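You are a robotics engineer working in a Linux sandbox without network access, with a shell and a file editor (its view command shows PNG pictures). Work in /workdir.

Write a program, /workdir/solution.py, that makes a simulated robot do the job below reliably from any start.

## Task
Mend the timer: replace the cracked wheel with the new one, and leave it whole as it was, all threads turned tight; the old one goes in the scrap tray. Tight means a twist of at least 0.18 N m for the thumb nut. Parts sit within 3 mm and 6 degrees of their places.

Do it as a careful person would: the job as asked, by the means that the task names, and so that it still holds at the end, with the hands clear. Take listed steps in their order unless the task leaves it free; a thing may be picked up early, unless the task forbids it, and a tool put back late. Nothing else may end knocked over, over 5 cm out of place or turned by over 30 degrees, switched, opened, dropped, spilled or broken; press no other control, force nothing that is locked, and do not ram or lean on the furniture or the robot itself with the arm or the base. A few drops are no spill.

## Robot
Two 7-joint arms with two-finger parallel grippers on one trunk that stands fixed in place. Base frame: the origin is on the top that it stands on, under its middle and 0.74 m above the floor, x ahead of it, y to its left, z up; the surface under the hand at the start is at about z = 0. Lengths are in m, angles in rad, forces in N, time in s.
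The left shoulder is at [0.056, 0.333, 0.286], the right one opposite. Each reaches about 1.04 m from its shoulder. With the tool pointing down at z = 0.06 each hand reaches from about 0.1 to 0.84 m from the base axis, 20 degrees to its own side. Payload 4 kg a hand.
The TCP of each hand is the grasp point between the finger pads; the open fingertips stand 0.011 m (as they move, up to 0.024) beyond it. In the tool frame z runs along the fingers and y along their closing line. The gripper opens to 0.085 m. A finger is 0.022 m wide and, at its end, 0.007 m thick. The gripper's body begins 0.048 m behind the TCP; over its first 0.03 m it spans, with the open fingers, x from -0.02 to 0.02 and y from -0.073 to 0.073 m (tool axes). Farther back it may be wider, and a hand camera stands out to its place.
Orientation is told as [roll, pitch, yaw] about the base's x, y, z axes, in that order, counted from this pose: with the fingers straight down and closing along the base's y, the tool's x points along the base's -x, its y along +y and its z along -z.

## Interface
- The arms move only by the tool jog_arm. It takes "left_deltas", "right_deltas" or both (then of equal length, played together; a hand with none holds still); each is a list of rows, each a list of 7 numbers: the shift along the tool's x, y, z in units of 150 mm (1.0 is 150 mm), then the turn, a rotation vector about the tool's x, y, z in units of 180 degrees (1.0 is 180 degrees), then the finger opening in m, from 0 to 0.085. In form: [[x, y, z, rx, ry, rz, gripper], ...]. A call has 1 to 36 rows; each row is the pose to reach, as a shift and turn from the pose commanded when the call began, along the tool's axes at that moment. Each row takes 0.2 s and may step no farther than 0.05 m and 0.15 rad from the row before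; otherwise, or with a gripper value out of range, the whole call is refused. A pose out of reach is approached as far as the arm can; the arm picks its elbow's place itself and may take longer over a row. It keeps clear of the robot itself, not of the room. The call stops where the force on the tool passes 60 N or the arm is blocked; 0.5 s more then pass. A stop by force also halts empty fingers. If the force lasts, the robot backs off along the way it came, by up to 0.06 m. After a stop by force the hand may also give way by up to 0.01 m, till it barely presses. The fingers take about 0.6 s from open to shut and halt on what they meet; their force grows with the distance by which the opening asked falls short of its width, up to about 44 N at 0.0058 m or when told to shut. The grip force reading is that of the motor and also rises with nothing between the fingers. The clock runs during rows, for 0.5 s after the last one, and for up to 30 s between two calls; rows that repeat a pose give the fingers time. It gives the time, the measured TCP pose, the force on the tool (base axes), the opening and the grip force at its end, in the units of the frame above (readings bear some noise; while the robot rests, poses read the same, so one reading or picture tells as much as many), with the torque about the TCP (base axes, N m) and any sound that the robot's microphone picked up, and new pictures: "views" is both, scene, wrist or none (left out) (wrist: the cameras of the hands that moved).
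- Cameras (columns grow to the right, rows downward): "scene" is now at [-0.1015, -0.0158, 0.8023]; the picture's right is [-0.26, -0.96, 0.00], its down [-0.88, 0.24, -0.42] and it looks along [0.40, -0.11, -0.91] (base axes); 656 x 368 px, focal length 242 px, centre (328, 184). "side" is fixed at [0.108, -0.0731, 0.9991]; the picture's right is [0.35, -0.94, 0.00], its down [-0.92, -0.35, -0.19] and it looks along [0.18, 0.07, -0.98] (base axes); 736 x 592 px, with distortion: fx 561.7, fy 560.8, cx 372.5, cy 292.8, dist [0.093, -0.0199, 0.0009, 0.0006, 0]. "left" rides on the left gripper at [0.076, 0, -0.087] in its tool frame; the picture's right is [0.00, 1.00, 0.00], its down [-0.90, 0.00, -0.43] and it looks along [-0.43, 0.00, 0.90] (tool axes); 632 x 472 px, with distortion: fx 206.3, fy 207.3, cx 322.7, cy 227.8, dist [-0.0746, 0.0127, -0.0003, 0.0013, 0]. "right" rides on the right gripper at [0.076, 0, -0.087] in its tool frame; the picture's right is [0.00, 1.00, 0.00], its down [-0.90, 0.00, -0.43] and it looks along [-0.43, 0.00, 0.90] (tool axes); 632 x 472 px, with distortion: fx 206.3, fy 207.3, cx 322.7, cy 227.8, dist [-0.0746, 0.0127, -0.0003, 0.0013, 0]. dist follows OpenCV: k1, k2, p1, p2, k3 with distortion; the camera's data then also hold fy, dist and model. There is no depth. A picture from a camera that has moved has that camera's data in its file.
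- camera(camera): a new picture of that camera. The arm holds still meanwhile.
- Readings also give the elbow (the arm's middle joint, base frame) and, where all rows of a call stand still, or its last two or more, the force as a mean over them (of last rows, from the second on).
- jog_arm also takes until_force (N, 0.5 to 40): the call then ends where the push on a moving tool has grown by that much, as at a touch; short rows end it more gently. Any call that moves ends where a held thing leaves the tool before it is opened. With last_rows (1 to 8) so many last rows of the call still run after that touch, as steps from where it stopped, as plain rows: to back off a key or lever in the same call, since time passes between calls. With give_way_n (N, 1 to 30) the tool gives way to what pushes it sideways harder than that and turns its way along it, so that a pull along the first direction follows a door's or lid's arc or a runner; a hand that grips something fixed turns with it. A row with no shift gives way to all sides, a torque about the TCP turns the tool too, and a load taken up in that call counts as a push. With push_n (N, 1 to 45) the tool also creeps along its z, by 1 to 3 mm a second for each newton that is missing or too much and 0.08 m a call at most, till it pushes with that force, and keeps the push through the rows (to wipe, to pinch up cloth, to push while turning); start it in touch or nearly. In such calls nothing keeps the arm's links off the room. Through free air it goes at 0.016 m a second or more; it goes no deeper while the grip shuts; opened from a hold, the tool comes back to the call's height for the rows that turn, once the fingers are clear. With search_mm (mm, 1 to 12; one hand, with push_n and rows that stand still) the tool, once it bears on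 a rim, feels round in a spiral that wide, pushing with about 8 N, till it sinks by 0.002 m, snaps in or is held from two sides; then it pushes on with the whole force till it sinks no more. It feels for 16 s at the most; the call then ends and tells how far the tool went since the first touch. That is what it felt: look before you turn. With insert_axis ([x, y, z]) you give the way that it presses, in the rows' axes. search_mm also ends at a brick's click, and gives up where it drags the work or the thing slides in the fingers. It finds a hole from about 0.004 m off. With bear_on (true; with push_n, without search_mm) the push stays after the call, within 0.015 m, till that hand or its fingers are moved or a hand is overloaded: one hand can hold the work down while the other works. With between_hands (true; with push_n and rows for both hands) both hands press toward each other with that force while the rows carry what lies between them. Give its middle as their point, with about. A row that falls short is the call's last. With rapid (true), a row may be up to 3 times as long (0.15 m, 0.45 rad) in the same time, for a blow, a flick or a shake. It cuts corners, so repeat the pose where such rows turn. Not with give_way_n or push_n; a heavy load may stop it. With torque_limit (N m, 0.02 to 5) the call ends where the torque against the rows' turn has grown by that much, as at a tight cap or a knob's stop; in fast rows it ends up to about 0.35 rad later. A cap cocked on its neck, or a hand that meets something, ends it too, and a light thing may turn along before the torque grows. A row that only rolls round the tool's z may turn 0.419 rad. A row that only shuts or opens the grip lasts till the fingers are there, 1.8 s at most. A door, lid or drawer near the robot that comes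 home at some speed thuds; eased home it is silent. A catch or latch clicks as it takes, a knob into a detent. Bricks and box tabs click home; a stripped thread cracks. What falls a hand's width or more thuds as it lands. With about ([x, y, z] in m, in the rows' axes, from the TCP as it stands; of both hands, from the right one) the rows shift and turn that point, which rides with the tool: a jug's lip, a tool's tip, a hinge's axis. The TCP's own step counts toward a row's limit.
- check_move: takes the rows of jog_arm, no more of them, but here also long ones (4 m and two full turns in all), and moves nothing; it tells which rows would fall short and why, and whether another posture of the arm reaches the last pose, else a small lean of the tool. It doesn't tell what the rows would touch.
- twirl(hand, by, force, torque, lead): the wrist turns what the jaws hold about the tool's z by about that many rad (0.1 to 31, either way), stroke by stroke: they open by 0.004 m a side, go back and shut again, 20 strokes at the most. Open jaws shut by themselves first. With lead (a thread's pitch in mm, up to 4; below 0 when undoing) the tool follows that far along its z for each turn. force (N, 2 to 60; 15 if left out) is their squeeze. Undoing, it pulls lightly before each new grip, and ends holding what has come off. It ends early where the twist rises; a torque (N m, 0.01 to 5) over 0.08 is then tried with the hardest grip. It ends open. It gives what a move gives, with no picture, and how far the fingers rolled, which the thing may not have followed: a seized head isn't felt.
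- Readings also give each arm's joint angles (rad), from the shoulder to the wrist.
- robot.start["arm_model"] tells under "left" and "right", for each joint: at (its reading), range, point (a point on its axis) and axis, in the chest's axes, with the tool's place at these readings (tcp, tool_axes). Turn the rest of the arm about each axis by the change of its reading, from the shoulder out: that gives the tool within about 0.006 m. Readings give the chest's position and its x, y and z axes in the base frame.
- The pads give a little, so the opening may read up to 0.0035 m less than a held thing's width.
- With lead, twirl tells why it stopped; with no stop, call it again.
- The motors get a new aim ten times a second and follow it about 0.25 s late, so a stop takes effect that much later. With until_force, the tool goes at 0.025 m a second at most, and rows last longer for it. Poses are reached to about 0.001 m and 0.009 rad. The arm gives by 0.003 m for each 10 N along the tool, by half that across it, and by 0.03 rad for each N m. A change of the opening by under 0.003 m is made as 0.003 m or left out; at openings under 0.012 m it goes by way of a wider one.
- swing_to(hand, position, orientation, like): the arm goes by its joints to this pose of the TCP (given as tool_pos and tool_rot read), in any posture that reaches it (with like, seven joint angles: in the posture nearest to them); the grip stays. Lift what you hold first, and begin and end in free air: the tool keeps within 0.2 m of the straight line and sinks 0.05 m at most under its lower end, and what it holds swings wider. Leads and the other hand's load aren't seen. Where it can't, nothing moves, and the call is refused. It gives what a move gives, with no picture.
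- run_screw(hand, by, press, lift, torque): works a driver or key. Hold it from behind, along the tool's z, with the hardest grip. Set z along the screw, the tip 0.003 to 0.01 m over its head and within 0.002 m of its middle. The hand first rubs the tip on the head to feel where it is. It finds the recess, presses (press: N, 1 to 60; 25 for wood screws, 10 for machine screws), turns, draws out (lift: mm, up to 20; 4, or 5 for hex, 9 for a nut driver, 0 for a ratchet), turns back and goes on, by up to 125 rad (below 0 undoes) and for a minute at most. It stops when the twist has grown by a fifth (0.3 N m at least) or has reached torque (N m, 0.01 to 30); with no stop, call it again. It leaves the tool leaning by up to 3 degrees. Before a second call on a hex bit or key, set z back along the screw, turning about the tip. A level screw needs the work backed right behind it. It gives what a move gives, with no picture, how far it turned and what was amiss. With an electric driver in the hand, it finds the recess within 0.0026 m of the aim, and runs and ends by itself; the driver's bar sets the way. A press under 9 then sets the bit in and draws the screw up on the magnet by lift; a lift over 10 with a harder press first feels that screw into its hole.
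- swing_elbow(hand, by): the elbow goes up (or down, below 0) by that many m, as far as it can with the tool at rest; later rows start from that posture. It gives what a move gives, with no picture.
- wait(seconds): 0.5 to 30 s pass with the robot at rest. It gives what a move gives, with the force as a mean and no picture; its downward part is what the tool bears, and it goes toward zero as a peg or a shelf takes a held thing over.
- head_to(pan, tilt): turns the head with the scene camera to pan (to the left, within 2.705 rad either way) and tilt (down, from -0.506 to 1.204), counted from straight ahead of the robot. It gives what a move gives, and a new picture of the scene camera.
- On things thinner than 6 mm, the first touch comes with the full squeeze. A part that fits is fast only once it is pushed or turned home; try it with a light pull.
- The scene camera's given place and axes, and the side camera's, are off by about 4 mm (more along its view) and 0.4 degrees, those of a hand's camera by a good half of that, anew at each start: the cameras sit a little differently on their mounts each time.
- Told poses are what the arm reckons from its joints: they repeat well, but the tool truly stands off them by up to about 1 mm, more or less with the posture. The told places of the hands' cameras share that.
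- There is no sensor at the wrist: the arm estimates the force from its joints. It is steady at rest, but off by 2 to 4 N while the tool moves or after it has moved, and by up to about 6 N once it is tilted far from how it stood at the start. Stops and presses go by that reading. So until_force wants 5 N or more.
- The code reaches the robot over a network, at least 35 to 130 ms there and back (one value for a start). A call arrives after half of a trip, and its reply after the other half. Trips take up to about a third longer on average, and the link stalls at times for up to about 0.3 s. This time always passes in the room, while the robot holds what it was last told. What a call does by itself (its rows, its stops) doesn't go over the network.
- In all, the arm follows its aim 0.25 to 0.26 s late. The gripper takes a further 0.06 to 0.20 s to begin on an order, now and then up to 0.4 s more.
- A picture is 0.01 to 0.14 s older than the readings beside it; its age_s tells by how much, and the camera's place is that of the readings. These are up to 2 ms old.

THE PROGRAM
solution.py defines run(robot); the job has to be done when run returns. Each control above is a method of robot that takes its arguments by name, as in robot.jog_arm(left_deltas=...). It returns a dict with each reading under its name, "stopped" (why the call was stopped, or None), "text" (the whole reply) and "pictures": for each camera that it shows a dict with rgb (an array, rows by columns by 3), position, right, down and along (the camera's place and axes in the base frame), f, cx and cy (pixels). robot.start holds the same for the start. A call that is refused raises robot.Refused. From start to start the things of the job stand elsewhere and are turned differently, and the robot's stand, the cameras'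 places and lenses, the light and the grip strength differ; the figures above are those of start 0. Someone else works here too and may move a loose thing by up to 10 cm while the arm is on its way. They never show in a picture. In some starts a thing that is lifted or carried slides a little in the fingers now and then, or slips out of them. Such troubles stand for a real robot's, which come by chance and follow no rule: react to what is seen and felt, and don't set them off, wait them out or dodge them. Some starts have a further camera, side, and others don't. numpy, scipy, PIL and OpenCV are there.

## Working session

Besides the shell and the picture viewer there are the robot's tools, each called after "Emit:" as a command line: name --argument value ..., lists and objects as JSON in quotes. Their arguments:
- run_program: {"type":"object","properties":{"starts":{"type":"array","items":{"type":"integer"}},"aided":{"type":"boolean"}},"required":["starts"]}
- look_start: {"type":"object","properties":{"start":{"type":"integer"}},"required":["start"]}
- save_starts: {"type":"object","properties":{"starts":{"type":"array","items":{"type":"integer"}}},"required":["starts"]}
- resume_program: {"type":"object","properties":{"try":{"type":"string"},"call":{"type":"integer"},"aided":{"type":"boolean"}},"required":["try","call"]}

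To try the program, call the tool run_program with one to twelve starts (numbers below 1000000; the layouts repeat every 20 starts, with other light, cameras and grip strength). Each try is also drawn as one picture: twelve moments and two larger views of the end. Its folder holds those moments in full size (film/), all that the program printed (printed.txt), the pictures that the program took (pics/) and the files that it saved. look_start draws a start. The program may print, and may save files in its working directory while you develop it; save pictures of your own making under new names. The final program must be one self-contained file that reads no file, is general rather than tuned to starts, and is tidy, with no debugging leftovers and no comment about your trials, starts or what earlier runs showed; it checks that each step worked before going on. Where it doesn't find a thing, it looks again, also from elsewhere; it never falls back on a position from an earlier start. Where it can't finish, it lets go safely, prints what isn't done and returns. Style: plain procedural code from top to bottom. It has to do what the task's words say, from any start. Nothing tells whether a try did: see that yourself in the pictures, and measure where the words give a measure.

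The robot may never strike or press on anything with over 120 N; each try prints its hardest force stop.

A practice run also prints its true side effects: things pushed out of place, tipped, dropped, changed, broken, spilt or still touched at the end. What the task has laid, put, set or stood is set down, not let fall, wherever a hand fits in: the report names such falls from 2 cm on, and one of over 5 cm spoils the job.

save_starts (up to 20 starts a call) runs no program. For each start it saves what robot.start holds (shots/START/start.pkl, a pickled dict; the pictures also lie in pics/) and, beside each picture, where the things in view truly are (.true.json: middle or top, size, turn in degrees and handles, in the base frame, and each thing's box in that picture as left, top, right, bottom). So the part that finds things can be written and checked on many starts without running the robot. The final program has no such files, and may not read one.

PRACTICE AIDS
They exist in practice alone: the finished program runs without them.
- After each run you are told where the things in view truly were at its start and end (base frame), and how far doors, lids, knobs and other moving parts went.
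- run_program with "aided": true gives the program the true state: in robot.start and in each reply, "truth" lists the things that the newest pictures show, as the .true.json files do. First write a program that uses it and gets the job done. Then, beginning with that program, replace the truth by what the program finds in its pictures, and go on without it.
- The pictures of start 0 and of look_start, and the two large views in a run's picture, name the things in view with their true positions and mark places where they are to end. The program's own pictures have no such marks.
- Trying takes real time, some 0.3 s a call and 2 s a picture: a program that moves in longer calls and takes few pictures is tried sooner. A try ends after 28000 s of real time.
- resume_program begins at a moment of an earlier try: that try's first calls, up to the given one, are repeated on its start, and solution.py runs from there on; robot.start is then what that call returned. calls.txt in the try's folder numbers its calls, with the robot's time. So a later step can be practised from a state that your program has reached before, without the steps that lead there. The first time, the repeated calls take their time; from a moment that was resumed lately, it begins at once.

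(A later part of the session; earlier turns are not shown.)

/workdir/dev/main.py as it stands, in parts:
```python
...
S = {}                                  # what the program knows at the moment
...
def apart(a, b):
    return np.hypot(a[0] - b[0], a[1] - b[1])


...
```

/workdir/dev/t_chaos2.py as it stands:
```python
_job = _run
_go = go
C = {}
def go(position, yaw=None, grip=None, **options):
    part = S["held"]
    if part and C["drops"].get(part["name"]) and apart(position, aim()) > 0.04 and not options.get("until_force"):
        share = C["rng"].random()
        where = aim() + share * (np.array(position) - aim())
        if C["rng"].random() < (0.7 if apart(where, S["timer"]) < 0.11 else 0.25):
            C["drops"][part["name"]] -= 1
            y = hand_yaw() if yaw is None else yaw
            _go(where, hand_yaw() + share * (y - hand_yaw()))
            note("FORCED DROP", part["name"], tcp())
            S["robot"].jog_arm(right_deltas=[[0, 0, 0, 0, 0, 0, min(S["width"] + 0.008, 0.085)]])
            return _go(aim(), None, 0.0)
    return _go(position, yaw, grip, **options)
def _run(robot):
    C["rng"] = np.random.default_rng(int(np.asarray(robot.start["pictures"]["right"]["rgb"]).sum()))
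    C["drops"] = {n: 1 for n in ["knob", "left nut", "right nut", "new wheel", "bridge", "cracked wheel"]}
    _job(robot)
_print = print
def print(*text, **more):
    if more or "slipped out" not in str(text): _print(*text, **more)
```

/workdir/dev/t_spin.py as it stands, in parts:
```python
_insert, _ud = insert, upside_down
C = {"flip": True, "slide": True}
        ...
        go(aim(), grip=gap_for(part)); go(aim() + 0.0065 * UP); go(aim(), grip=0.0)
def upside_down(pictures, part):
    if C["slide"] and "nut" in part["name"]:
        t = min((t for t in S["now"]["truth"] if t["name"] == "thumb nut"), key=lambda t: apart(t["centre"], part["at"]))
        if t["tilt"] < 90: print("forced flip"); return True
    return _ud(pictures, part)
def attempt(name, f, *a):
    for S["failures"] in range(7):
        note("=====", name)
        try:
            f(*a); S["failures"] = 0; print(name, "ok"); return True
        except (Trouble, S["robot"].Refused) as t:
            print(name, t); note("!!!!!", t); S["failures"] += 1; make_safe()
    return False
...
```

```bash
cd /workdir && sed -n 1010,1480p dev/main.py; cat dev/harness.py; cat /tmp/ed.py
```

```text
    yaw, offset, hindered = best_grip(part, choices)
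    if hindered > 0.6 * part["height"] and at[2] < 0.02 and lies != "on edge":
        drag_clear(part)
        return
    lean_for(at + spin(yaw) @ [offset, 0, 0], yaw)
    grab(part, yaw, offset)
    if lies == "upside down":
        stand_on_edge(part)
    elif lies == "on edge" and S["now"]["right_width"] > 0.85 * part["size"][1]:
        tip_over(part, *tipping_spot(part))
    else:
        put_down(part, *free_spot(part))


def fitting_grips(part):
    """The grips on a part that lies flat with which it can be set into the timer."""
    easy = easy_yaw(part["at"])
    if part is S["bridge"]:
        return [(wrap(part["turn"], easy - 70, 180), 0.0, 0.0)]
    if part["colour"] != "orange":
        return [(easy - turn, 0.0, turn / 5000) for turn in range(0, 181, 15)]
    grips = [(wrap(part["turn"] + skew, -90, 180) + turned, 0.0, abs(skew) / 2000 + abs(turned) / 18000)
             for skew in range(-30, 31, 5) for turned in (-180, 0, 180)]
    return [grip for grip in grips if -225 < grip[0] < easy + 40]


def fetch(part):
    """Find a loose part and pick it up, unless it is on its pin. Tell whether it is held."""
    for _ in range(7):
        lies = locate(part)
        note("LIES", part["name"], lies, part["at"])  #D
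        if lies == "on its pin":
            return False
        if lies == "flat":
            yaw, _, hindered = best_grip(part, fitting_grips(part))
            if hindered < 0.003:
                break
        lay_out(part, lies)
    else:
        raise Trouble(f"the {part['name']} can not be got to lie flat and free")
    part["skew"] = wrap(yaw - part["turn"], *((-120, 360) if part["colour"] == "black" else (0, 180)))
    S["tried"].append((part["at"], yaw))
    reach_for(part, part["at"], yaw)
    close_on(part)
    S["tried"].clear()
    position, axes = measured()
    take(part, (part["at"] - position) @ axes[:, 0])
    rise()
    return True


def put_down(part, spot, yaw, anyhow=False):
    """Carry the held part to a spot and set it down there; with anyhow, also on something else."""
    mark_table(spot, 0.015, 0, S["free"])
    go(at_height(spot, aim()[2]) + spin(yaw) @ [S["offset"], 0, 0], yaw)
    if not (lower(spot[2] + part["hold"] + 0.008) or lower(spot[2] + part["hold"] - 0.014, 0.0015)):
        raise Trouble(f"the {part['name']} found nothing to stand on")
    note("put down at", round(tcp()[2] - part["hold"], 4))  #D
    if tcp()[2] > spot[2] + part["hold"] + 0.024 and not anyhow:
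        raise Trouble(f"something lies where the {part['name']} was to go")
    part["at"], part["turn"] = np.array(spot), yaw - part["skew"]
    let_go()


# ---------------------------------------------------------------- taking apart

def hold_timer():
    """Press the left hand's shut fingers on the bridge, leaning away from the knob."""
    axes = spin(S["timer yaw"] + 45) @ pitch(45) @ spin(-45) @ DOWN
    place = on_timer(0, 0.043, 0.06) - 0.024 * axes[:, 2]
    move("left", place + [0.02, 0.1, 0.22], DOWN, 0.0)
    S["left out"] = [(place + 0.02 * UP, axes), (place + 0.1 * UP, axes), S["aim"]["left"]]
    move("left", place + 0.1 * UP, axes)
    move("left", place + 0.012 * UP, axes, step=0.01)
    move("left", place - 0.01 * UP, axes, step=0.002, until_force=6)
    for _ in range(12):
        if push("left") > 28:
            break
        move("left", S["aim"]["left"][0] - 0.002 * UP, axes)
    if push("left") < 28 or abs(measured("left")[0][2] - place[2]) > 0.005:
        raise Trouble("the left hand does not bear on the bridge")


def withdraw_left():
    """Take the left hand back along the way that it came, with the right one out of its way."""
    if S["left out"]:
        go(on_timer(0, -0.12, 0.125))
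    while S["left out"]:
        move("left", *S["left out"].pop(0), step=0.015)
    if apart(S["aim"]["left"][0], REST["left"]) > 0.01:
        move("left", at_height(S["aim"]["left"][0], REST["left"][2]), DOWN)
        move("left", REST["left"], DOWN)


def slide_timer(knob, goal):
    """Slide the timer over the table by its knob until its middle is at goal."""
    for _ in range(3):
        if apart(S["timer"], goal) < 0.004:
            return
        reach_for(knob, seat_of(knob), wrap(heading(goal - S["timer"]) + 90, -60, 180))
        close_on(knob)
        for _ in range(6):
            if apart(tcp(), goal) < 0.0015 or apart(aim(), tcp()) > 0.025:
                break
            go(aim() + at_height(goal - tcp(), 0), step=0.003)
        S["timer"] = at_height(tcp(), 0)
        go(at_height(tcp(), aim()[2]), step=0.003)
        let_go()
        check_timer()
    raise Trouble("the timer does not slide")


def bring_within_reach(knob):
    """Slide the timer a little if its left nut is too near the left arm's base."""
    nut = on_timer(0, STUD, 0)
    shift = within_reach(nut) - nut
    if np.linalg.norm(shift) > 0.01:
        S.setdefault("stood at", S["timer"])
        slide_timer(knob, S["timer"] + shift)


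def pull_off(knob):
    """Pull the knob off its arbor while the left hand holds the timer down."""
    yaw = knob["yaw"] + S["timer yaw"]
    go(on_timer(0, -0.12, 0.18), yaw, gap_for(knob))
    hold_timer()
    go(on_timer(0, 0, 0.14))
    line_up(seat_of(knob) + knob["hold"] * UP, yaw)
    close_on(knob)
    knob["at"], start = seat_of(knob), tcp()[2]
    while not (heard("pop") or tcp()[2] > start + 0.008 and push() > -8):
        if push() < -50 or aim()[2] > start + 0.035:
            go(at_height(aim(), start), step=0.003)
            raise Trouble("the knob does not come off")
        go(aim() + 0.002 * UP)
    take(knob)
    go(at_height(aim(), 0.125), step=0.012)
    withdraw_left()


def comes_free(nut):
    """Lift the gripped nut lightly. Tell whether it follows; if so, it counts as held."""
    nut["at"], start, height = seat_of(nut), aim(), tcp()[2]
    go(start + 0.005 * UP)
    if tcp()[2] > height + 0.0025 and push() > -8:
        take(nut)
        return True
    go(start)
    return False


def unscrew(nut):
    """Turn a nut back, stroke by stroke, until it follows a light lift."""
    reach_for(nut, seat_of(nut), STROKE[1])
    for stroke in range(18):
        roll(STROKE[0], 0.0, rise=LEAD if stroke < 10 else 0.0)
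        check_grip(nut)
        if stroke >= 9 and comes_free(nut):
            return
        roll(STROKE[1], gap_for(nut))
    raise Trouble(f"the {nut['name']} does not come off")


def lift_off(part):
    reach_for(part, seat_of(part), part["yaw"] + S["timer yaw"])
    close_on(part)
    part["at"] = seat_of(part)
    take(part)


def view_tray():
    """Bring the tray's pose up to date from close by. Give the last picture."""
    for _ in range(3):
        expected = S["tray"]["at"]
        view = within_reach(at_height(expected, CARRY + 0.02) + [0.04, 0, 0])
        go(view, easy_yaw(view), rest=1)
        picture = look()
        found = trays(picture)
        if not found:
            break
        S["tray"] = min(found, key=lambda blob: apart(blob["at"], expected))
        note("tray", S["tray"])  #D
        if apart(S["tray"]["at"], expected) < 0.012:
            return picture
    raise Trouble("the scrap tray is not where it was")


def in_tray(wheel):
    """Tell whether the wheel is seen to lie in the tray."""
    found = patches(view_tray(), wheel, TRAY_FLOOR + wheel["height"] / 2)
    offsets = [spin(-S["tray"]["yaw"]) @ (blob["at"] - S["tray"]["at"]) for blob in found]
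    note("in tray", offsets)  #D
    return any(np.all(abs(offset[:2]) < (TRAY_SIZE - wheel["size"]) / 2 + 0.004) for offset in offsets)


def take_out(part, loosen):
    """Get hold of a part that is to come out of the timer, wherever it is by now."""
    if part["at"] is None or not fetch(part):
        check_timer()
        part["skew"] = 0.0
        loosen(part)
        rise()


def remove(part, loosen):
    """Take a part out of the timer and lay it on the table."""
    next(overviews(S["timer"]))
    take_out(part, loosen)
    put_down(part, *free_spot(part))


def scrap(wheel):
    """Take the cracked wheel out and set it down in the scrap tray."""
    find_tray()
    if S["failures"] > 1 and in_tray(wheel):
        return
    take_out(wheel, lift_off)
    view_tray()
    spot = at_height(S["tray"]["at"], TRAY_FLOOR)
    yaw = wrap(S["tray"]["yaw"] + 90, easy_yaw(spot) - 70, 180)
    lean_for(spot, yaw)
    put_down(wheel, spot, yaw)
    if not in_tray(wheel):
        raise Trouble("the cracked wheel is not seen in the tray")


# ---------------------------------------------------------------- putting together

def insert(part, yaw):
    """Lower the held part onto its pin. It may have slid down a little in the fingers."""
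    check_timer()
    home = seat_of(part) + spin(yaw) @ [S["offset"], 0, part["hold"]]
    highest = home[2] + max(part["slack"] + 0.002, 0.0075)
    go(at_height(home, CARRY), yaw)
    line_up(home + (part["entry"] + 0.006) * UP, yaw)
    lower(home[2] - 0.003, 0.002)
    note("lowered", part["name"], (tcp() - home) * 1e3)  #D
    if tcp()[2] > highest:
        play("right", [[0.0] * 7] * 3, S["aim"]["right"], push_n=10, search_mm=4)
        S["aim"]["right"] = measured()
        lower(home[2] - 0.003, 0.002)
        note("searched", part["name"], (tcp() - home) * 1e3)  #D
    if tcp()[2] > highest:
        raise Trouble(f"the {part['name']} did not go onto its pin")
    part["at"], S["held"] = None, None


def seen_height(part):
    """How far the part is seen to stand over its seat. If it is not on its pin, it counts as loose."""
    height = height_on_pin(part)
    if height is None:
        part["at"] = seat_of(part)
        raise Trouble(f"the {part['name']} is not seen in its place")
    return height


def set_on(part):
    """Set a loose part on its pin, turned as the timer had it."""
    if part["at"] is not None and fetch(part):
        insert(part, np.clip(S["timer yaw"] + part["yaw"] + part["skew"], STROKE[1], 60))
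        let_go()
    else:
        check_timer()


def fit_wheel(wheel):
    """Set the new wheel on the arbor, and turn it until its lines run along the timer."""
    set_on(wheel)
    for _ in range(5):
        seen_height(wheel)
        yaw = S["timer yaw"] + wheel["yaw"]
        askew = np.clip(wrap(wheel["turn"] - yaw, 0, 180), -24, 24)
        if abs(askew) < 3:
            return
        reach_for(wheel, seat_of(wheel), yaw + askew / 2)
        close_on(wheel)
        go(aim(), yaw - askew / 2)
        let_go()
    raise Trouble("the new wheel does not turn into line")


def fit_bridge(bridge):
    set_on(bridge)
    seen_height(bridge)


def check_thread(nut):
    """A gripped nut that is down on the bridge and still lifts off is upside down: tip it over."""
    if comes_free(nut):
        rise()
        stand_on_edge(nut)
        raise Trouble(f"the {nut['name']} takes no hold on the thread, as when it is upside down")


def tighten(nut):
    """Turn a nut that is nearly down until it is tight."""
    home = seat_of(nut) + (nut["hold"] + 0.0005) * UP
    for _ in range(5):
        go(aim(), np.mean(STROKE), gap_for(nut))
        go(home)
        reply = call("twirl", hand="right", by=9.0, force=25, torque=TIGHT, lead=1.0)
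        S["aim"]["right"] = measured()
        if "torque asked" in (reply["stopped"] or ""):
            return
    go(home, STROKE[0], gap_for(nut))
    close_on(nut)
    check_thread(nut)
    raise Trouble(f"the {nut['name']} does not get tight")


def screw_on(nut):
    """Set a nut on its stud, run it down in long strokes and turn it tight."""
    if nut["at"] is not None and fetch(nut):
        insert(nut, STROKE[0])
        if tcp()[2] < nut["seat"] + nut["hold"] + 0.004:
            check_thread(nut)
        if apart(tcp(), seat_of(nut)) > 0.0015:
            go(aim(), grip=gap_for(nut))
            go(at_height(seat_of(nut), aim()[2]))
    else:
        check_timer()
        reach_for(nut, seat_of(nut) + max(seen_height(nut), 0) * UP, STROKE[0])
    home, z = seat_of(nut) + nut["hold"] * UP, tcp()[2]
    while z > home[2] + 0.0015:
        z -= LEAD
        resisted = roll(STROKE[1], 0.0, rise=z - aim()[2], step=17, torque_limit=0.4)
        check_grip(nut)
        roll(STROKE[0], gap_for(nut))
        go(at_height(home, z), STROKE[0])
        if resisted:
            break
    tighten(nut)
    rise()
    if abs(seen_height(nut)) > 0.002:
        raise Trouble(f"the {nut['name']} is not down on the bridge")
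    nut["at"] = None


def press_on(knob):
    """Set the knob on the arbor and press it home with the shut fingertips."""
    set_on(knob)
    top = seat_of(knob) + 0.046 * UP
    go(at_height(top, CARRY + 0.01), grip=0.0)
    if not lower(top[2] - 0.004, 0.002):
        knob["at"] = seat_of(knob)
        raise Trouble("the knob is not on its arbor")
    while not heard("snap"):
        if push() > 52 or aim()[2] < top[2] - 0.035:
            raise Trouble("the knob does not snap home")
        go(aim() - 0.0015 * UP)
    note("snapped", push(), tcp())  #D
    go(at_height(top, CARRY + 0.01), step=0.004)


def slide_back(knob):
    if "stood at" in S:
        check_timer()
        slide_timer(knob, S["stood at"])


# ---------------------------------------------------------------- the job

def make_safe():
    """Leave both hands empty and clear of the work, with anything held laid on the table."""
    for attempt in range(4):
        try:
            if attempt:
                S["lean"] = np.eye(3)
            if attempt > 1 and aim()[2] < CARRY - 0.001:
                go(aim() + 0.03 * UP + 0.05 * at_height(REST["right"] - aim(), 0), step=0.005)
            if S["held"]:
                rise()
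            else:
                let_go()
            withdraw_left()
            if S["held"]:
                S["lean"] = np.eye(3)
                put_down(S["held"], *free_spot(S["held"]), anyhow=attempt > 0)
            if S["failures"] > 1:
                rest_right()
            return
        except (Trouble, S["robot"].Refused) as trouble:
            print(trouble)


def take_posture(hand):
    """Swing an arm into its working posture, with the hand at its place of rest."""
    call("swing_to", hand=hand, position=list(REST[hand]), orientation=[0.0] * 3, like=list(POSTURE[hand]))
    S["aim"][hand] = measured(hand)


def rest_right():
    """Take the right hand up and away, by its joints if the straight way fails."""
    try:
        go(within_reach(at_height(aim(), REST["right"][2])))
        go(REST["right"], 0, OPEN)
    except Trouble:
        if tcp()[2] < CARRY + 0.05:
            raise
    take_posture("right")


def get_ready():
    for hand in REST:
        position = S["aim"][hand][0]
        move(hand, [position[0] - 0.04, position[1], max(position[2], 0.35)], DOWN)
    move("left", REST["left"], DOWN)
    take_posture("left")
    call("head_to", pan=0.0, tilt=1.15)


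def begin(robot):
    """Note the robot's state and the parts of the job."""
    knob = dict(KNOB, name="knob", along=0.0)
    nuts = [dict(NUT, name="right nut", along=-STUD), dict(NUT, name="left nut", along=STUD)]
    bridge = dict(BRIDGE, name="bridge", along=0.0)
    old = dict(WHEEL, name="cracked wheel", colour="yellow", along=0.0)
    new = dict(WHEEL, name="new wheel", colour="orange", along=0.0)
    S.clear()
    S.update(robot=robot, now=robot.start, held=None, lean=np.eye(3), tray={}, bridge=bridge,
             parts=[knob, *nuts, bridge, old, new], failures=0, tried=[], mistaken=[])
    S["left out"] = []
    S["aim"] = {hand: measured(hand) for hand in REST}
    S["grip"] = {hand: OPEN for hand in REST}
    for part in S["parts"]:
        part.update(at=None, turn=0.0, skew=0.0)        # at is None while it is in the timer
    new["at"] = AREA
    return S["parts"]


def run(robot):
    knob, right_nut, left_nut, bridge, old, new = begin(robot)
    steps = [("raise the hands", get_ready),
             ("find the timer", study_timer),
             ("find the scrap tray", find_tray),
             ("find the new wheel", find_new_wheel, new),
             ("bring the timer within reach", bring_within_reach, knob),
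             ("take the knob off", remove, knob, pull_off),
             ("take the right nut off", remove, right_nut, unscrew),
             ("take the left nut off", remove, left_nut, unscrew),
             ("take the bridge off", remove, bridge, lift_off),
             ("put the cracked wheel in the scrap tray", scrap, old),
             ("fit the new wheel", fit_wheel, new),
             ("fit the bridge", fit_bridge, bridge),
             ("screw the left nut on", screw_on, left_nut),
             ("screw the right nut on", screw_on, right_nut),
             ("press the knob on", press_on, knob),
             ("slide the timer back", slide_back, knob)]
    while steps and S["failures"] < 7 and not S["held"]:
        name, step, *arguments = steps[0]
        note("=====", name)  #D
        try:
            step(*arguments)
            steps, S["failures"], S["mistaken"] = steps[1:], 0, []
        except (Trouble, robot.Refused) as trouble:
            print(f"{name}: {trouble}")
            note("!!!!!", trouble)  #D
            S["failures"] += 1
            make_safe()
    try:
        if S["held"]:
            lower(0.015)
        let_go()
        rest_right()
    except (Trouble, robot.Refused) as trouble:
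        print(trouble)
    print("Not done: " + "; ".join(step[0] for step in steps) if steps else "The timer is mended.")


# ---- dev harness
np.set_printoptions(precision=4, suppress=True, linewidth=220)
def note(*a):
    with open("log.txt", "a") as f: print("   ", *a, file=f)
_run = run
class Spy:
    def __init__(s, r): s.r, s.start, s.Refused, s.n, s.last = r, r.start, r.Refused, 0, {}
    def __getattr__(s, name):
        def f(**kw):
            s.n += 1
            r = getattr(s.r, name)(**kw)
            out = f"#{s.n} {name}"
            if name != "camera" and "t" in r:
                h = "left" if "left_deltas" in kw else "right"
                rows = kw.get(h + "_deltas", [])
                out = f"#{s.n} {name[:4]} {h[0]}{len(rows)} t{r['t']} {r[h+'_tool_pos']} {r[h+'_tool_rot']} F{r[h+'_contact_force']} Mz {r[h+'_moment'][2]} w {r[h+'_width']} q{np.round(r[h+'_joint angles'],1)[[0,1,3,6]]} " + " ".join(k for k in kw if k not in ("left_deltas", "right_deltas", "seconds"))
                if r["stopped"]: out += " STOP " + r["stopped"][:60]
                out += " ".join(" >>" + l for l in r["text"].split("\n") if not l.startswith(("t:", "left_", "left joints", "chest", "head", "right_", "right joints", "stopped", "stops so")) and l != r["stopped"])
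            for i, t in enumerate(r.get("truth") or []):
                if "centre" not in t: continue
                v = (t["centre"], t["yaw"], t["tilt"])
                if v not in s.last.setdefault(t["name"], []):
                    s.last[t["name"]] = (s.last[t["name"]] + [v])[-2 if t["name"] == "thumb nut" else -1:]
                    out += f"\n        TRUE {t['name']} {v}"
            with open("log.txt", "a") as fh: print(out, file=fh)
            return r
        return f
def run(robot):
    import traceback
    try: _run(Spy(robot))
    except Exception: print(traceback.format_exc())
P='/workdir/dev/main.py'
src=open(P).read()
def rep(a,b,n=1):
    global src
    assert src.count(a)>=1,('missing',a)
    assert n!=1 or src.count(a)==1,('many',a)
    src=src.replace(a,b)
def between(a,b,new):
    global src
    i=src.index(a); j=src.index(b,i+1)
    src=src[:i]+new+src[j:]
def save(): open(P,'w').write(src)
```

```bash
cd /workdir && python - <<'E'
p='dev/t_spin.py'
s=open(p).read()
old=s[s.index("def upside_down"):s.index("def attempt")]
new='''def upside_down(pictures, part):
    if C["slide"] and "nut" in part["name"]:
        ts = [t for t in (S["robot"].camera(camera="right").get("truth") or []) if t["name"] == "thumb nut"]
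        if ts:
            t = min(ts, key=lambda t: apart(t["centre"], part["at"]))
            print("nut truth", t["centre"], t["tilt"])
            if t["tilt"] < 90: print("forced flip"); return True
    return _ud(pictures, part)
'''
open(p,'w').write(s.replace(old,new))
E
dev/build dev/t_spin.py
```

```text
1541 solution.py
```

Emit:
run_program --starts '[40,43]' --aided true

```text
start 40: the program ran to its end; ended at 757 s after 352 calls; force stops 0; side effects: none; picture: runs/028_start40/film.png
truly, at the start (base frame, m): timer bridge middle [0.24, 0.1, 0.05], turned -90.0 degrees; ratchet gear middle [0.24, 0.145, 0.037], turned -90.0 degrees; new wheel middle [0.372, -0.067, 0.007], turned 174.0 degrees; timer gear middle [0.24, 0.053, 0.037], turned -90.0 degrees; thumb nut middle [0.24, 0.18, 0.061], turned -90.0 degrees; thumb nut middle [0.24, 0.02, 0.061], turned -90.0 degrees; winding knob middle [0.24, 0.1, 0.066], turned -90.0 degrees; cracked wheel middle [0.24, 0.1, 0.037], turned -90.0 degrees; meter scrap top [0.27, -0.23, 0.004], turned -90.0 degrees; leaflet middle [0.586, 0.009, 0.133], turned -87.0 degrees; scrap tray middle [0.27, -0.23, 0.015], turned -90.0 degrees; token timer chassis middle [0.24, 0.1, 0.034], turned -90.0 degrees
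truly, at the end (base frame, m): timer bridge middle [0.24, 0.1, 0.05], turned -90.0 degrees; ratchet gear middle [0.24, 0.145, 0.037], turned -90.0 degrees; new wheel middle [0.372, -0.067, 0.007], turned 174.0 degrees; timer gear middle [0.24, 0.053, 0.037], turned -90.0 degrees; thumb nut middle [0.24, 0.18, 0.061], turned -85.0 degrees; thumb nut middle [0.24, 0.02, 0.061], turned -90.0 degrees; winding knob middle [0.269, -0.07, 0.011], turned -145.0 degrees; cracked wheel middle [0.24, 0.1, 0.037], turned -90.0 degrees; meter scrap top [0.27, -0.23, 0.004], turned -90.0 degrees; leaflet middle [0.586, 0.009, 0.133], turned -87.0 degrees; scrap tray middle [0.27, -0.23, 0.015], turned -90.0 degrees; repairs book middle [0.6, 0.62, 0.007], turned -10.0 degrees; token timer chassis middle [0.24, 0.1, 0.034], turned -90.0 degrees
knob off ok
nut off ok
nut truth [0.189, -0.071, 0.007] 0
forced flip
nut on the left nut slipped out of the fingers
nut on the left nut takes no hold on the thread, as when it is upside down
nut on ok

start 43: the program ran to its end; ended at 941 s after 365 calls; force stops 0; side effects: none; picture: runs/028_start43/film.png
truly, at the start (base frame, m): timer bridge middle [0.29, 0.1, 0.05], turned -90.0 degrees; ratchet gear middle [0.29, 0.145, 0.037], turned -90.0 degrees; new wheel middle [0.202, -0.06, 0.007], turned 115.0 degrees; timer gear middle [0.29, 0.053, 0.037], turned -90.0 degrees; thumb nut middle [0.29, 0.18, 0.061], turned -90.0 degrees; thumb nut middle [0.29, 0.02, 0.061], turned -90.0 degrees; winding knob middle [0.29, 0.1, 0.066], turned -90.0 degrees; cracked wheel middle [0.29, 0.1, 0.037], turned -90.0 degrees; meter scrap top [0.32, -0.23, 0.004], turned -90.0 degrees; leaflet middle [0.558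, 0.199, 0.133], turned -80.0 degrees; scrap tray middle [0.32, -0.23, 0.015], turned -90.0 degrees; repairs book middle [0.65, 0.62, 0.007], turned -10.0 degrees; token timer chassis middle [0.29, 0.1, 0.034], turned -90.0 degrees
truly, at the end (base frame, m): timer bridge middle [0.291, 0.099, 0.05], turned -89.0 degrees; ratchet gear middle [0.29, 0.144, 0.037], turned -90.0 degrees; new wheel middle [0.202, -0.06, 0.007], turned 115.0 degrees; timer gear middle [0.291, 0.052, 0.037], turned -90.0 degrees; thumb nut middle [0.29, 0.179, 0.061], turned -89.0 degrees; thumb nut middle [0.291, 0.019, 0.061], turned 91.0 degrees; winding knob middle [0.43, 0.03, 0.011], turned -145.0 degrees; cracked wheel middle [0.291, 0.099, 0.037], turned -90.0 degrees; meter scrap top [0.32, -0.231, 0.004], turned -90.0 degrees; scrap tray middle [0.32, -0.231, 0.015], turned -90.0 degrees; token timer chassis middle [0.291, 0.099, 0.034], turned -90.0 degrees; repairs book middle [0.65, 0.62, 0.007], turned -10.0 degrees; leaflet middle [0.558, 0.199, 0.133], turned -80.0 degrees
knob off ok
nut off ok
nut truth [0.329, -0.071, 0.007] 0
forced flip
nut on the fingers did not close on the right nut
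nut on the right nut takes no hold on the thread, as when it is upside down
nut on the right nut slipped out of the fingers
nut on ok
```

```bash
cd /workdir && for s in 40 43; do echo == $s; grep -c twir runs/028_start$s/log.txt; grep -n -E "=====|!!!!!|LIES|twir|TRUE thumb" runs/028_start$s/log.txt | cut -c1-230 | tail -60; done
```

```text
== 40
1
494:        TRUE thumb nut ([0.24, 0.02, 0.061], -90.0, 0)
497:        TRUE thumb nut ([0.401, -0.209, 0.007], 169.0, 180)
503:        TRUE thumb nut ([0.4, -0.209, 0.007], 169.0, 180)
504:        TRUE thumb nut ([0.24, 0.02, 0.061], -90.0, 0)
507:        TRUE thumb nut ([0.4, -0.21, 0.037], 169.0, 180)
509:        TRUE thumb nut ([0.4, -0.209, 0.122], 169.0, 180)
510:        TRUE thumb nut ([0.24, 0.02, 0.061], -90.0, 0)
512:        TRUE thumb nut ([0.402, -0.215, 0.121], 169.0, 180)
514:        TRUE thumb nut ([0.394, -0.193, 0.134], -163.0, 95)
515:        TRUE thumb nut ([0.24, 0.02, 0.061], -90.0, 0)
517:        TRUE thumb nut ([0.393, -0.192, 0.028], -163.0, 95)
519:        TRUE thumb nut ([0.393, -0.192, 0.016], -163.0, 95)
520:        TRUE thumb nut ([0.24, 0.02, 0.061], -90.0, 0)
524:        TRUE thumb nut ([0.396, -0.193, 0.012], -161.0, 90)
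527:    !!!!! the left nut takes no hold on the thread, as when it is upside down
531:    ===== nut on
547:    LIES left nut on edge [ 0.3957 -0.1909  0.    ]
553:        TRUE thumb nut ([0.397, -0.192, 0.013], -162.0, 90)
554:        TRUE thumb nut ([0.24, 0.02, 0.061], -90.0, 0)
557:        TRUE thumb nut ([0.397, -0.192, 0.042], -161.0, 90)
559:        TRUE thumb nut ([0.397, -0.191, 0.127], -162.0, 90)
560:        TRUE thumb nut ([0.24, 0.02, 0.061], -90.0, 0)
563:        TRUE thumb nut ([0.421, -0.25, 0.127], -180.0, 90)
565:        TRUE thumb nut ([0.421, -0.239, 0.134], -147.0, 35)
566:        TRUE thumb nut ([0.24, 0.02, 0.061], -90.0, 0)
568:        TRUE thumb nut ([0.421, -0.239, 0.028], -147.0, 35)
570:        TRUE thumb nut ([0.422, -0.24, 0.015], -146.0, 35)
571:        TRUE thumb nut ([0.24, 0.02, 0.061], -90.0, 0)
575:        TRUE thumb nut ([0.421, -0.247, 0.007], -142.0, 0)
595:    LIES left nut flat [ 0.4212 -0.2454  0.    ]
607:        TRUE thumb nut ([0.421, -0.246, 0.007], -141.0, 0)
608:        TRUE thumb nut ([0.24, 0.02, 0.061], -90.0, 0)
610:        TRUE thumb nut ([0.421, -0.246, 0.091], -141.0, 1)
612:        TRUE thumb nut ([0.284, 0.101, 0.103], -114.0, 0)
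613:        TRUE thumb nut ([0.24, 0.02, 0.061], -90.0, 0)
619:        TRUE thumb nut ([0.239, 0.18, 0.093], -74.0, 0)
622:        TRUE thumb nut ([0.239, 0.18, 0.09], -74.0, 0)
623:        TRUE thumb nut ([0.24, 0.02, 0.061], -90.0, 0)
625:        TRUE thumb nut ([0.24, 0.181, 0.086], -74.0, 0)
628:        TRUE thumb nut ([0.24, 0.181, 0.083], -74.0, 0)
629:        TRUE thumb nut ([0.24, 0.02, 0.061], -90.0, 0)
632:        TRUE thumb nut ([0.24, 0.182, 0.081], -74.0, 0)
635:        TRUE thumb nut ([0.24, 0.182, 0.072], -70.0, 3)
636:        TRUE thumb nut ([0.24, 0.02, 0.061], -90.0, 0)
638:        TRUE thumb nut ([0.24, 0.181, 0.07], -70.0, 3)
640:        TRUE thumb nut ([0.24, 0.18, 0.067], -70.0, 0)
641:        TRUE thumb nut ([0.24, 0.02, 0.061], -90.0, 0)
645:        TRUE thumb nut ([0.24, 0.18, 0.066], 50.0, 0)
649:        TRUE thumb nut ([0.24, 0.18, 0.066], 169.0, 0)
650:        TRUE thumb nut ([0.24, 0.02, 0.061], -90.0, 0)
654:        TRUE thumb nut ([0.24, 0.18, 0.065], -70.0, 0)
658:        TRUE thumb nut ([0.24, 0.18, 0.064], 51.0, 0)
659:        TRUE thumb nut ([0.24, 0.02, 0.061], -90.0, 0)
663:        TRUE thumb nut ([0.24, 0.18, 0.064], 171.0, 0)
667:        TRUE thumb nut ([0.24, 0.18, 0.063], -68.0, 0)
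668:        TRUE thumb nut ([0.24, 0.02, 0.061], -90.0, 0)
672:        TRUE thumb nut ([0.24, 0.18, 0.062], 52.0, 0)
677:#343 twir r0 t738.8 [0.2394, 0.1807, 0.0794] [-0.002, 0.003, -2.974] F[-1.3, 1.0, 0.4] Mz -0.02 w 0.0388 q[ 1.2  0.8  1.5 -1.2] hand by force torque lead STOP the twist at the wrist rose to the torque asked for >>fingers rolle
678:        TRUE thumb nut ([0.24, 0.18, 0.061], -85.0, 0)
679:        TRUE thumb nut ([0.24, 0.02, 0.061], -90.0, 0)
== 43
6
503:        TRUE thumb nut ([0.29, 0.179, 0.061], -89.0, 0)
504:        TRUE thumb nut ([0.28, -0.054, 0.027], -31.0, 95)
506:        TRUE thumb nut ([0.281, -0.054, 0.015], -34.0, 96)
508:        TRUE thumb nut ([0.29, 0.179, 0.061], -89.0, 0)
509:        TRUE thumb nut ([0.281, -0.054, 0.015], -34.0, 95)
513:        TRUE thumb nut ([0.278, -0.057, 0.012], 29.0, 90)
515:        TRUE thumb nut ([0.29, 0.179, 0.061], -89.0, 0)
517:    !!!!! the right nut takes no hold on the thread, as when it is upside down
521:    ===== nut on
535:    LIES right nut on edge [ 0.2789 -0.0559  0.    ]
541:        TRUE thumb nut ([0.278, -0.057, 0.012], 30.0, 90)
544:        TRUE thumb nut ([0.278, -0.057, 0.042], 30.0, 90)
546:        TRUE thumb nut ([0.29, 0.179, 0.061], -89.0, 0)
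547:        TRUE thumb nut ([0.278, -0.057, 0.127], 30.0, 90)
550:        TRUE thumb nut ([0.399, -0.071, 0.127], 5.0, 90)
552:        TRUE thumb nut ([0.29, 0.179, 0.061], -89.0, 0)
553:        TRUE thumb nut ([0.396, -0.06, 0.132], 88.0, 38)
555:        TRUE thumb nut ([0.395, -0.06, 0.027], 88.0, 38)
557:        TRUE thumb nut ([0.29, 0.179, 0.061], -89.0, 0)
558:        TRUE thumb nut ([0.396, -0.06, 0.015], 88.0, 38)
562:        TRUE thumb nut ([0.393, -0.066, 0.007], 83.0, 0)
564:        TRUE thumb nut ([0.29, 0.179, 0.061], -89.0, 0)
583:    LIES right nut flat [ 0.3938 -0.066   0.    ]
595:        TRUE thumb nut ([0.393, -0.066, 0.007], 82.0, 0)
597:        TRUE thumb nut ([0.394, -0.066, 0.007], 63.0, 0)
598:    !!!!! the right nut slipped out of the fingers
600:        TRUE thumb nut ([0.29, 0.179, 0.061], -89.0, 0)
605:    ===== nut on
624:    LIES right nut flat [ 0.3943 -0.066   0.    ]
636:        TRUE thumb nut ([0.393, -0.066, 0.007], 63.0, 0)
638:        TRUE thumb nut ([0.393, -0.067, 0.09], 63.0, 0)
640:        TRUE thumb nut ([0.29, 0.179, 0.061], -89.0, 0)
641:        TRUE thumb nut ([0.336, 0.1, 0.1], 65.0, 0)
643:        TRUE thumb nut ([0.336, 0.099, 0.1], 65.0, 0)
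648:        TRUE thumb nut ([0.29, 0.179, 0.061], -89.0, 0)
649:        TRUE thumb nut ([0.291, 0.019, 0.09], 105.0, 0)
652:        TRUE thumb nut ([0.291, 0.019, 0.086], 105.0, 0)
654:        TRUE thumb nut ([0.29, 0.179, 0.061], -89.0, 0)
655:        TRUE thumb nut ([0.291, 0.019, 0.083], 105.0, 0)
658:        TRUE thumb nut ([0.291, 0.019, 0.082], 105.0, 0)
661:        TRUE thumb nut ([0.29, 0.179, 0.061], -89.0, 0)
662:        TRUE thumb nut ([0.291, 0.019, 0.08], 105.0, 0)
665:        TRUE thumb nut ([0.291, 0.019, 0.067], 105.0, 0)
667:        TRUE thumb nut ([0.29, 0.179, 0.061], -89.0, 0)
668:        TRUE thumb nut ([0.291, 0.019, 0.067], 106.0, 0)
671:        TRUE thumb nut ([0.291, 0.019, 0.066], -131.0, 0)
673:        TRUE thumb nut ([0.29, 0.179, 0.061], -89.0, 0)
676:        TRUE thumb nut ([0.291, 0.019, 0.066], -12.0, 0)
680:        TRUE thumb nut ([0.291, 0.019, 0.065], 107.0, 0)
682:        TRUE thumb nut ([0.29, 0.179, 0.061], -89.0, 0)
685:        TRUE thumb nut ([0.291, 0.019, 0.064], -130.0, 0)
689:        TRUE thumb nut ([0.291, 0.019, 0.064], -11.0, 0)
691:        TRUE thumb nut ([0.29, 0.179, 0.061], -89.0, 0)
694:        TRUE thumb nut ([0.291, 0.019, 0.063], 109.0, 0)
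698:        TRUE thumb nut ([0.291, 0.019, 0.062], -129.0, 0)
700:        TRUE thumb nut ([0.29, 0.179, 0.061], -89.0, 0)
701:        TRUE thumb nut ([0.291, 0.019, 0.062], -130.0, 0)
705:#356 twir r0 t924.5 [0.2917, 0.019, 0.0805] [-0.002, -0.005, -3.033] F[-0.2, -0.8, -0.1] Mz 0.08 w 0.0388 q[ 1.   0.6  1.9 -0.8] hand by force torque lead STOP the twist at the wrist rose to the torque asked for >>fingers roll
706:        TRUE thumb nut ([0.291, 0.019, 0.061], 91.0, 0)
708:        TRUE thumb nut ([0.29, 0.179, 0.061], -89.0, 0)
```

```bash
cd /workdir && dev/build dev/t_chaos2.py
```

```text
1532 solution.py
```

Emit:
run_program --starts '[62,65,71]' --aided true

```text
start 62: the program ran to its end; ended at 2994 s after 1332 calls; force stops 0; side effects: none; picture: runs/029_start62/film.png
truly, at the start (base frame, m): timer bridge middle [0.29, 0.1, 0.05], turned -90.0 degrees; new wheel middle [0.275, -0.1, 0.007], turned -89.0 degrees; timer gear middle [0.29, 0.053, 0.037], turned -90.0 degrees; thumb nut middle [0.29, 0.18, 0.061], turned -90.0 degrees; thumb nut middle [0.29, 0.02, 0.061], turned -90.0 degrees; winding knob middle [0.29, 0.1, 0.066], turned -90.0 degrees; cracked wheel middle [0.29, 0.1, 0.037], turned -90.0 degrees; meter scrap top [0.32, -0.23, 0.004], turned -90.0 degrees; leaflet middle [0.552, 0.04, 0.133], turned -102.0 degrees; scrap tray middle [0.32, -0.23, 0.015], turned -90.0 degrees; token timer chassis middle [0.29, 0.1, 0.034], turned -90.0 degrees
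truly, at the end (base frame, m): timer bridge middle [0.29, 0.1, 0.05], turned -91.0 degrees; new wheel middle [0.289, 0.098, 0.037], turned 91.0 degrees; timer gear middle [0.29, 0.052, 0.037], turned -89.0 degrees; thumb nut middle [0.295, -0.023, 0.012], turned 30.0 degrees; thumb nut middle [0.42, 0.17, 0.007], turned -47.0 degrees; winding knob middle [0.368, -0.07, 0.011], turned -86.0 degrees; cracked wheel middle [0.321, -0.236, 0.011], turned 77.0 degrees; meter scrap top [0.321, -0.235, 0.004], turned -90.0 degrees; leaflet middle [0.555, 0.039, 0.133], turned -101.0 degrees; scrap tray middle [0.321, -0.235, 0.015], turned -90.0 degrees; token timer chassis middle [0.29, 0.099, 0.034], turned -90.0 degrees; repairs book middle [0.65, 0.62, 0.007], turned -10.0 degrees
take the knob off: the knob is not where it was seen
take the knob off: the knob is not where it was seen
take the knob off: the knob is not where it was seen
screw the left nut on: the left nut takes no hold on the thread, as when it is upside down
screw the left nut on: the left nut takes no hold on the thread, as when it is upside down
screw the left nut on: the left nut takes no hold on the thread, as when it is upside down
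screw the left nut on: the left nut takes no hold on the thread, as when it is upside down
screw the left nut on: the left nut takes no hold on the thread, as when it is upside down
screw the left nut on: the left nut takes no hold on the thread, as when it is upside down
Not done: screw the left nut on; screw the right nut on; press the knob on; slide the timer back

start 65: the program ran to its end; ended at 1238 s after 627 calls; force stops 0; side effects: none; picture: runs/029_start65/film.png
truly, at the start (base frame, m): timer bridge middle [0.24, 0.05, 0.05], turned -90.0 degrees; ratchet gear middle [0.24, 0.095, 0.037], turned -90.0 degrees; new wheel middle [0.111, -0.076, 0.007], turned 106.0 degrees; timer gear middle [0.24, 0.003, 0.037], turned -90.0 degrees; thumb nut middle [0.24, 0.13, 0.061], turned -90.0 degrees; thumb nut middle [0.24, -0.03, 0.061], turned -90.0 degrees; winding knob middle [0.24, 0.05, 0.066], turned -90.0 degrees; cracked wheel middle [0.24, 0.05, 0.037], turned -90.0 degrees; meter scrap top [0.324, -0.177, 0.004], turned -155.0 degrees; leaflet middle [0.558, 0.026, 0.133], turned -83.0 degrees; scrap tray middle [0.324, -0.177, 0.015], turned -155.0 degrees; porch mug middle [0.6, -0.5, 0.048], turned 50.0 degrees; token timer chassis middle [0.24, 0.05, 0.034], turned -90.0 degrees; repairs book middle [0.6, 0.57, 0.007], turned -10.0 degrees
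truly, at the end (base frame, m): timer bridge middle [0.239, 0.047, 0.05], turned -89.0 degrees; ratchet gear middle [0.239, 0.092, 0.037], turned -88.0 degrees; new wheel middle [0.24, 0.046, 0.037], turned 92.0 degrees; timer gear middle [0.24, 0.0, 0.037], turned -89.0 degrees; thumb nut middle [0.239, 0.126, 0.061], turned -170.0 degrees; thumb nut middle [0.241, -0.034, 0.061], turned 167.0 degrees; winding knob middle [0.24, 0.046, 0.066], turned -89.0 degrees; cracked wheel middle [0.325, -0.18, 0.011], turned -43.0 degrees; meter scrap top [0.325, -0.18, 0.004], turned -156.0 degrees; leaflet middle [0.558, 0.026, 0.133], turned -83.0 degrees; scrap tray middle [0.325, -0.18, 0.015], turned -156.0 degrees; repairs book middle [0.6, 0.57, 0.007], turned -10.0 degrees; token timer chassis middle [0.24, 0.046, 0.034], turned -89.0 degrees
fit the bridge: the fingers did not close on the bridge
fit the bridge: the fingers did not close on the bridge
screw the left nut on: the fingers did not close on the left nut
The timer is mended.

start 71: the program ran to its end; ended at 1647 s after 818 calls; force stops 0; side effects: none; picture: runs/029_start71/film.png
truly, at the start (base frame, m): timer bridge middle [0.29, 0.15, 0.05], turned -90.0 degrees; ratchet gear middle [0.29, 0.195, 0.037], turned -90.0 degrees; new wheel middle [0.28, -0.012, 0.007], turned -61.0 degrees; timer gear middle [0.29, 0.103, 0.037], turned -90.0 degrees; thumb nut middle [0.29, 0.23, 0.061], turned -90.0 degrees; thumb nut middle [0.29, 0.07, 0.061], turned -90.0 degrees; winding knob middle [0.29, 0.15, 0.066], turned -90.0 degrees; cracked wheel middle [0.29, 0.15, 0.037], turned -90.0 degrees; meter scrap top [0.32, -0.18, 0.004], turned -90.0 degrees; leaflet middle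 [0.551, 0.211, 0.133], turned -102.0 degrees; scrap tray middle [0.32, -0.18, 0.015], turned -90.0 degrees; token timer chassis middle [0.29, 0.15, 0.034], turned -90.0 degrees; repairs book middle [0.65, 0.67, 0.007], turned -10.0 degrees
truly, at the end (base frame, m): timer bridge middle [0.291, 0.15, 0.05], turned -90.0 degrees; ratchet gear middle [0.29, 0.195, 0.037], turned -89.0 degrees; new wheel middle [0.291, 0.15, 0.037], turned -90.0 degrees; timer gear middle [0.291, 0.103, 0.037], turned -89.0 degrees; thumb nut middle [0.29, 0.23, 0.061], turned 150.0 degrees; thumb nut middle [0.292, 0.07, 0.061], turned 164.0 degrees; winding knob middle [0.291, 0.15, 0.066], turned 0.0 degrees; cracked wheel middle [0.322, -0.18, 0.011], turned -5.0 degrees; meter scrap top [0.32, -0.18, 0.004], turned -90.0 degrees; scrap tray middle [0.32, -0.18, 0.015], turned -90.0 degrees; repairs book middle [0.65, 0.67, 0.007], turned -10.0 degrees; porch mug middle [0.65, -0.4, 0.048], turned 50.0 degrees
take the knob off: the knob is not where it was seen
The timer is mended.
```

```bash
cd /workdir && grep -n -E "=====|!!!!!|LIES|twir|FORCED|lowered|searched" runs/029_start62/log.txt | cut -c1-200 | tail -90
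```

```text
289:    !!!!! the knob is not where it was seen
294:    ===== take the knob off
322:    LIES knob flat [ 0.3657 -0.1265  0.    ]
348:    ===== take the right nut off
412:    FORCED DROP right nut [ 0.2654 -0.0003  0.1103]
418:    !!!!! the right nut slipped out of the fingers
420:    ===== take the right nut off
441:    LIES right nut on edge [ 0.2249 -0.0795  0.    ]
483:    LIES right nut on edge [ 0.19   -0.0611  0.    ]
528:    LIES right nut flat [ 0.308  -0.0383  0.    ]
555:    ===== take the left nut off
625:    ===== take the bridge off
655:    ===== put the cracked wheel in the scrap tray
678:    FORCED DROP cracked wheel [ 0.352  -0.2065  0.1288]
683:    !!!!! the cracked wheel slipped out of the fingers
685:    ===== put the cracked wheel in the scrap tray
714:    LIES cracked wheel awkwardly [ 0.3393 -0.2052  0.    ]
752:    LIES cracked wheel awkwardly [ 0.3178 -0.2257  0.    ]
793:    LIES cracked wheel flat [ 0.1785 -0.0706  0.    ]
826:    ===== fit the new wheel
845:    LIES new wheel flat [ 0.2733 -0.1019  0.    ]
868:    FORCED DROP new wheel [0.3326 0.0981 0.1191]
872:    !!!!! the new wheel slipped out of the fingers
874:    ===== fit the new wheel
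896:    LIES new wheel awkwardly [0.3316 0.097  0.027 ]
941:    LIES new wheel flat [ 0.289  -0.0718  0.    ]
981:    lowered new wheel [0.0052 0.4076 0.    ]
994:    ===== fit the bridge
1013:    LIES bridge flat [0.1597 0.0899 0.    ]
1029:    FORCED DROP bridge [0.2345 0.0944 0.1143]
1034:    !!!!! the bridge slipped out of the fingers
1036:    ===== fit the bridge
1049:    LIES bridge awkwardly [0.1975 0.0828 0.018 ]
1093:    LIES bridge flat [ 0.2225 -0.0794  0.    ]
1132:    lowered bridge [0.5183 0.6062 0.1   ]
1142:    ===== screw the left nut on
1161:    LIES left nut flat [0.2492 0.2694 0.    ]
1179:    FORCED DROP left nut [0.3062 0.1519 0.1173]
1185:    !!!!! the left nut slipped out of the fingers
1187:    ===== screw the left nut on
1204:    LIES left nut awkwardly [0.473  0.2667 0.    ]
1250:    LIES left nut on edge [0.2324 0.2591 0.    ]
1303:    LIES left nut flat [ 0.2792 -0.0887  0.    ]
1347:    lowered left nut [0.0587 0.255  0.2   ]
1397:    !!!!! the left nut takes no hold on the thread, as when it is upside down
1401:    ===== screw the left nut on
1417:    LIES left nut on edge [ 0.2255 -0.0301  0.    ]
1461:    LIES left nut on edge [ 0.2884 -0.0731  0.    ]
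1517:    LIES left nut flat [ 0.2783 -0.0885  0.    ]
1558:    lowered left nut [ 0.3184  0.835  -0.5   ]
1606:    !!!!! the left nut takes no hold on the thread, as when it is upside down
1610:    ===== screw the left nut on
1628:    LIES left nut on edge [ 0.2302 -0.0253  0.    ]
1673:    LIES left nut on edge [ 0.2885 -0.0706  0.    ]
1721:    LIES left nut flat [ 0.2779 -0.0876  0.    ]
1763:    lowered left nut [-0.3031  0.1476 -0.3   ]
1772:#945 twir r0 t1759.2 [0.29, 0.1791, 0.0837] [-0.004, -0.024, 2.164] F[3.1, 0.1, 0.2] Mz -0.04 w 0.0378 q[ 1.4  0.8  1.4 -1.8] hand by force torque lead >>fingers rolled: 9.006  >>strokes: 4
1777:#948 twir r0 t1800.3 [0.2893, 0.1794, 0.0821] [0.005, 0.005, 2.169] F[1.5, 1.3, -0.8] Mz -0.03 w 0.0394 q[ 1.3  0.8  1.4 -1.9] hand by force torque lead >>fingers rolled: 9.006  >>strokes: 4
1781:#951 twir r0 t1841.7 [0.2891, 0.1784, 0.0815] [-0.007, 0.002, 2.164] F[2.6, -0.8, 0.9] Mz -0.15 w 0.0386 q[ 1.3  0.8  1.4 -1.9] hand by force torque lead >>fingers rolled: 9.006  >>strokes: 4
1786:#954 twir r0 t1883.4 [0.29, 0.1791, 0.081] [-0.002, 0.0, 2.168] F[1.8, 0.1, -0.7] Mz -0.08 w 0.0378 q[ 1.3  0.8  1.4 -1.9] hand by force torque lead >>fingers rolled: 9.006  >>strokes: 4
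1790:#957 twir r0 t1924.9 [0.2889, 0.1793, 0.0813] [0.003, -0.007, 2.157] F[2.4, -0.3, 1.2] Mz -0.03 w 0.0378 q[ 1.3  0.8  1.4 -1.9] hand by force torque lead >>fingers rolled: 9.006  >>strokes: 4
1845:    !!!!! the left nut takes no hold on the thread, as when it is upside down
1849:    ===== screw the left nut on
1864:    LIES left nut on edge [ 0.2254 -0.0303  0.    ]
1909:    LIES left nut on edge [ 0.292 -0.07   0.   ]
1959:    LIES left nut flat [ 0.2787 -0.0892  0.    ]
2002:    lowered left nut [ 0.3161 -0.221   0.6   ]
2010:#1066 twir r0 t2165.3 [0.2899, 0.1794, 0.0817] [-0.002, -0.033, 2.155] F[1.7, 0.5, -0.7] Mz -0.15 w 0.0378 q[ 1.4  0.8  1.4 -1.8] hand by force torque lead >>fingers rolled: 9.006  >>strokes: 4
2014:#1069 twir r0 t2206.7 [0.2899, 0.1787, 0.0819] [-0.002, -0.003, 2.173] F[0.9, -0.8, 1.1] Mz -0.09 w 0.0382 q[ 1.3  0.8  1.4 -1.9] hand by force torque lead >>fingers rolled: 9.006  >>strokes: 4
2019:#1072 twir r0 t2248.1 [0.2896, 0.1788, 0.0818] [0.007, 0.005, 2.164] F[1.9, 0.0, 1.6] Mz 0.06 w 0.0386 q[ 1.3  0.8  1.4 -1.9] hand by force torque lead >>fingers rolled: 9.006  >>strokes: 4
2023:#1075 twir r0 t2289.6 [0.2896, 0.1791, 0.0818] [-0.004, -0.004, 2.168] F[1.6, 0.8, 0.1] Mz -0.1 w 0.0378 q[ 1.3  0.8  1.4 -1.9] hand by force torque lead >>fingers rolled: 9.006  >>strokes: 4
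2029:#1078 twir r0 t2331.1 [0.2899, 0.1783, 0.0819] [0.005, -0.004, 2.168] F[2.0, 0.9, -0.7] Mz -0.16 w 0.0382 q[ 1.3  0.8  1.4 -1.9] hand by force torque lead >>fingers rolled: 9.006  >>strokes: 4
2082:    !!!!! the left nut takes no hold on the thread, as when it is upside down
2086:    ===== screw the left nut on
2101:    LIES left nut on edge [ 0.2321 -0.0255  0.    ]
2142:    LIES left nut on edge [ 0.2875 -0.0716  0.    ]
2197:    LIES left nut flat [ 0.2778 -0.0881  0.    ]
2240:    lowered left nut [-0.3577  0.1041 -0.9   ]
2289:    !!!!! the left nut takes no hold on the thread, as when it is upside down
2293:    ===== screw the left nut on
2310:    LIES left nut on edge [ 0.2249 -0.0302  0.    ]
2352:    LIES left nut on edge [ 0.2861 -0.0725  0.    ]
2400:    LIES left nut flat [ 0.279  -0.0912  0.    ]
2446:    lowered left nut [-0.1852  0.4568  0.1   ]
2455:#1288 twir r0 t2764.8 [0.2897, 0.1787, 0.0815] [-0.002, 0.004, 2.175] F[1.3, 1.1, 2.3] Mz 0.05 w 0.0378 q[ 1.4  0.8  1.4 -1.8] hand by force torque lead >>fingers rolled: 9.006  >>strokes: 4
2460:#1291 twir r0 t2806.2 [0.2895, 0.1788, 0.0815] [0.0, -0.007, 2.166] F[1.1, 0.1, 1.8] Mz 0.1 w 0.0382 q[ 1.3  0.8  1.4 -1.9] hand by force torque lead >>fingers rolled: 9.006  >>strokes: 4
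2465:#1294 twir r0 t2847.5 [0.289, 0.179, 0.0812] [0.0, 0.0, 2.166] F[1.4, 0.9, 0.9] Mz -0.17 w 0.0386 q[ 1.3  0.8  1.4 -1.9] hand by force torque lead >>fingers rolled: 9.006  >>strokes: 4
2470:#1297 twir r0 t2888.9 [0.2896, 0.1789, 0.0807] [0.004, -0.012, 2.17] F[0.8, 0.3, 1.5] Mz -0.07 w 0.0378 q[ 1.3  0.8  1.4 -1.9] hand by force torque lead >>fingers rolled: 9.006  >>strokes: 4
2474:#1300 twir r0 t2929.9 [0.2893, 0.1779, 0.0826] [-0.005, 0.004, 2.162] F[1.8, 1.5, 0.1] Mz -0.11 w 0.0382 q[ 1.3  0.8  1.4 -1.9] hand by force torque lead >>fingers rolled: 9.006  >>strokes: 4
2530:    !!!!! the left nut takes no hold on the thread, as when it is upside down
```

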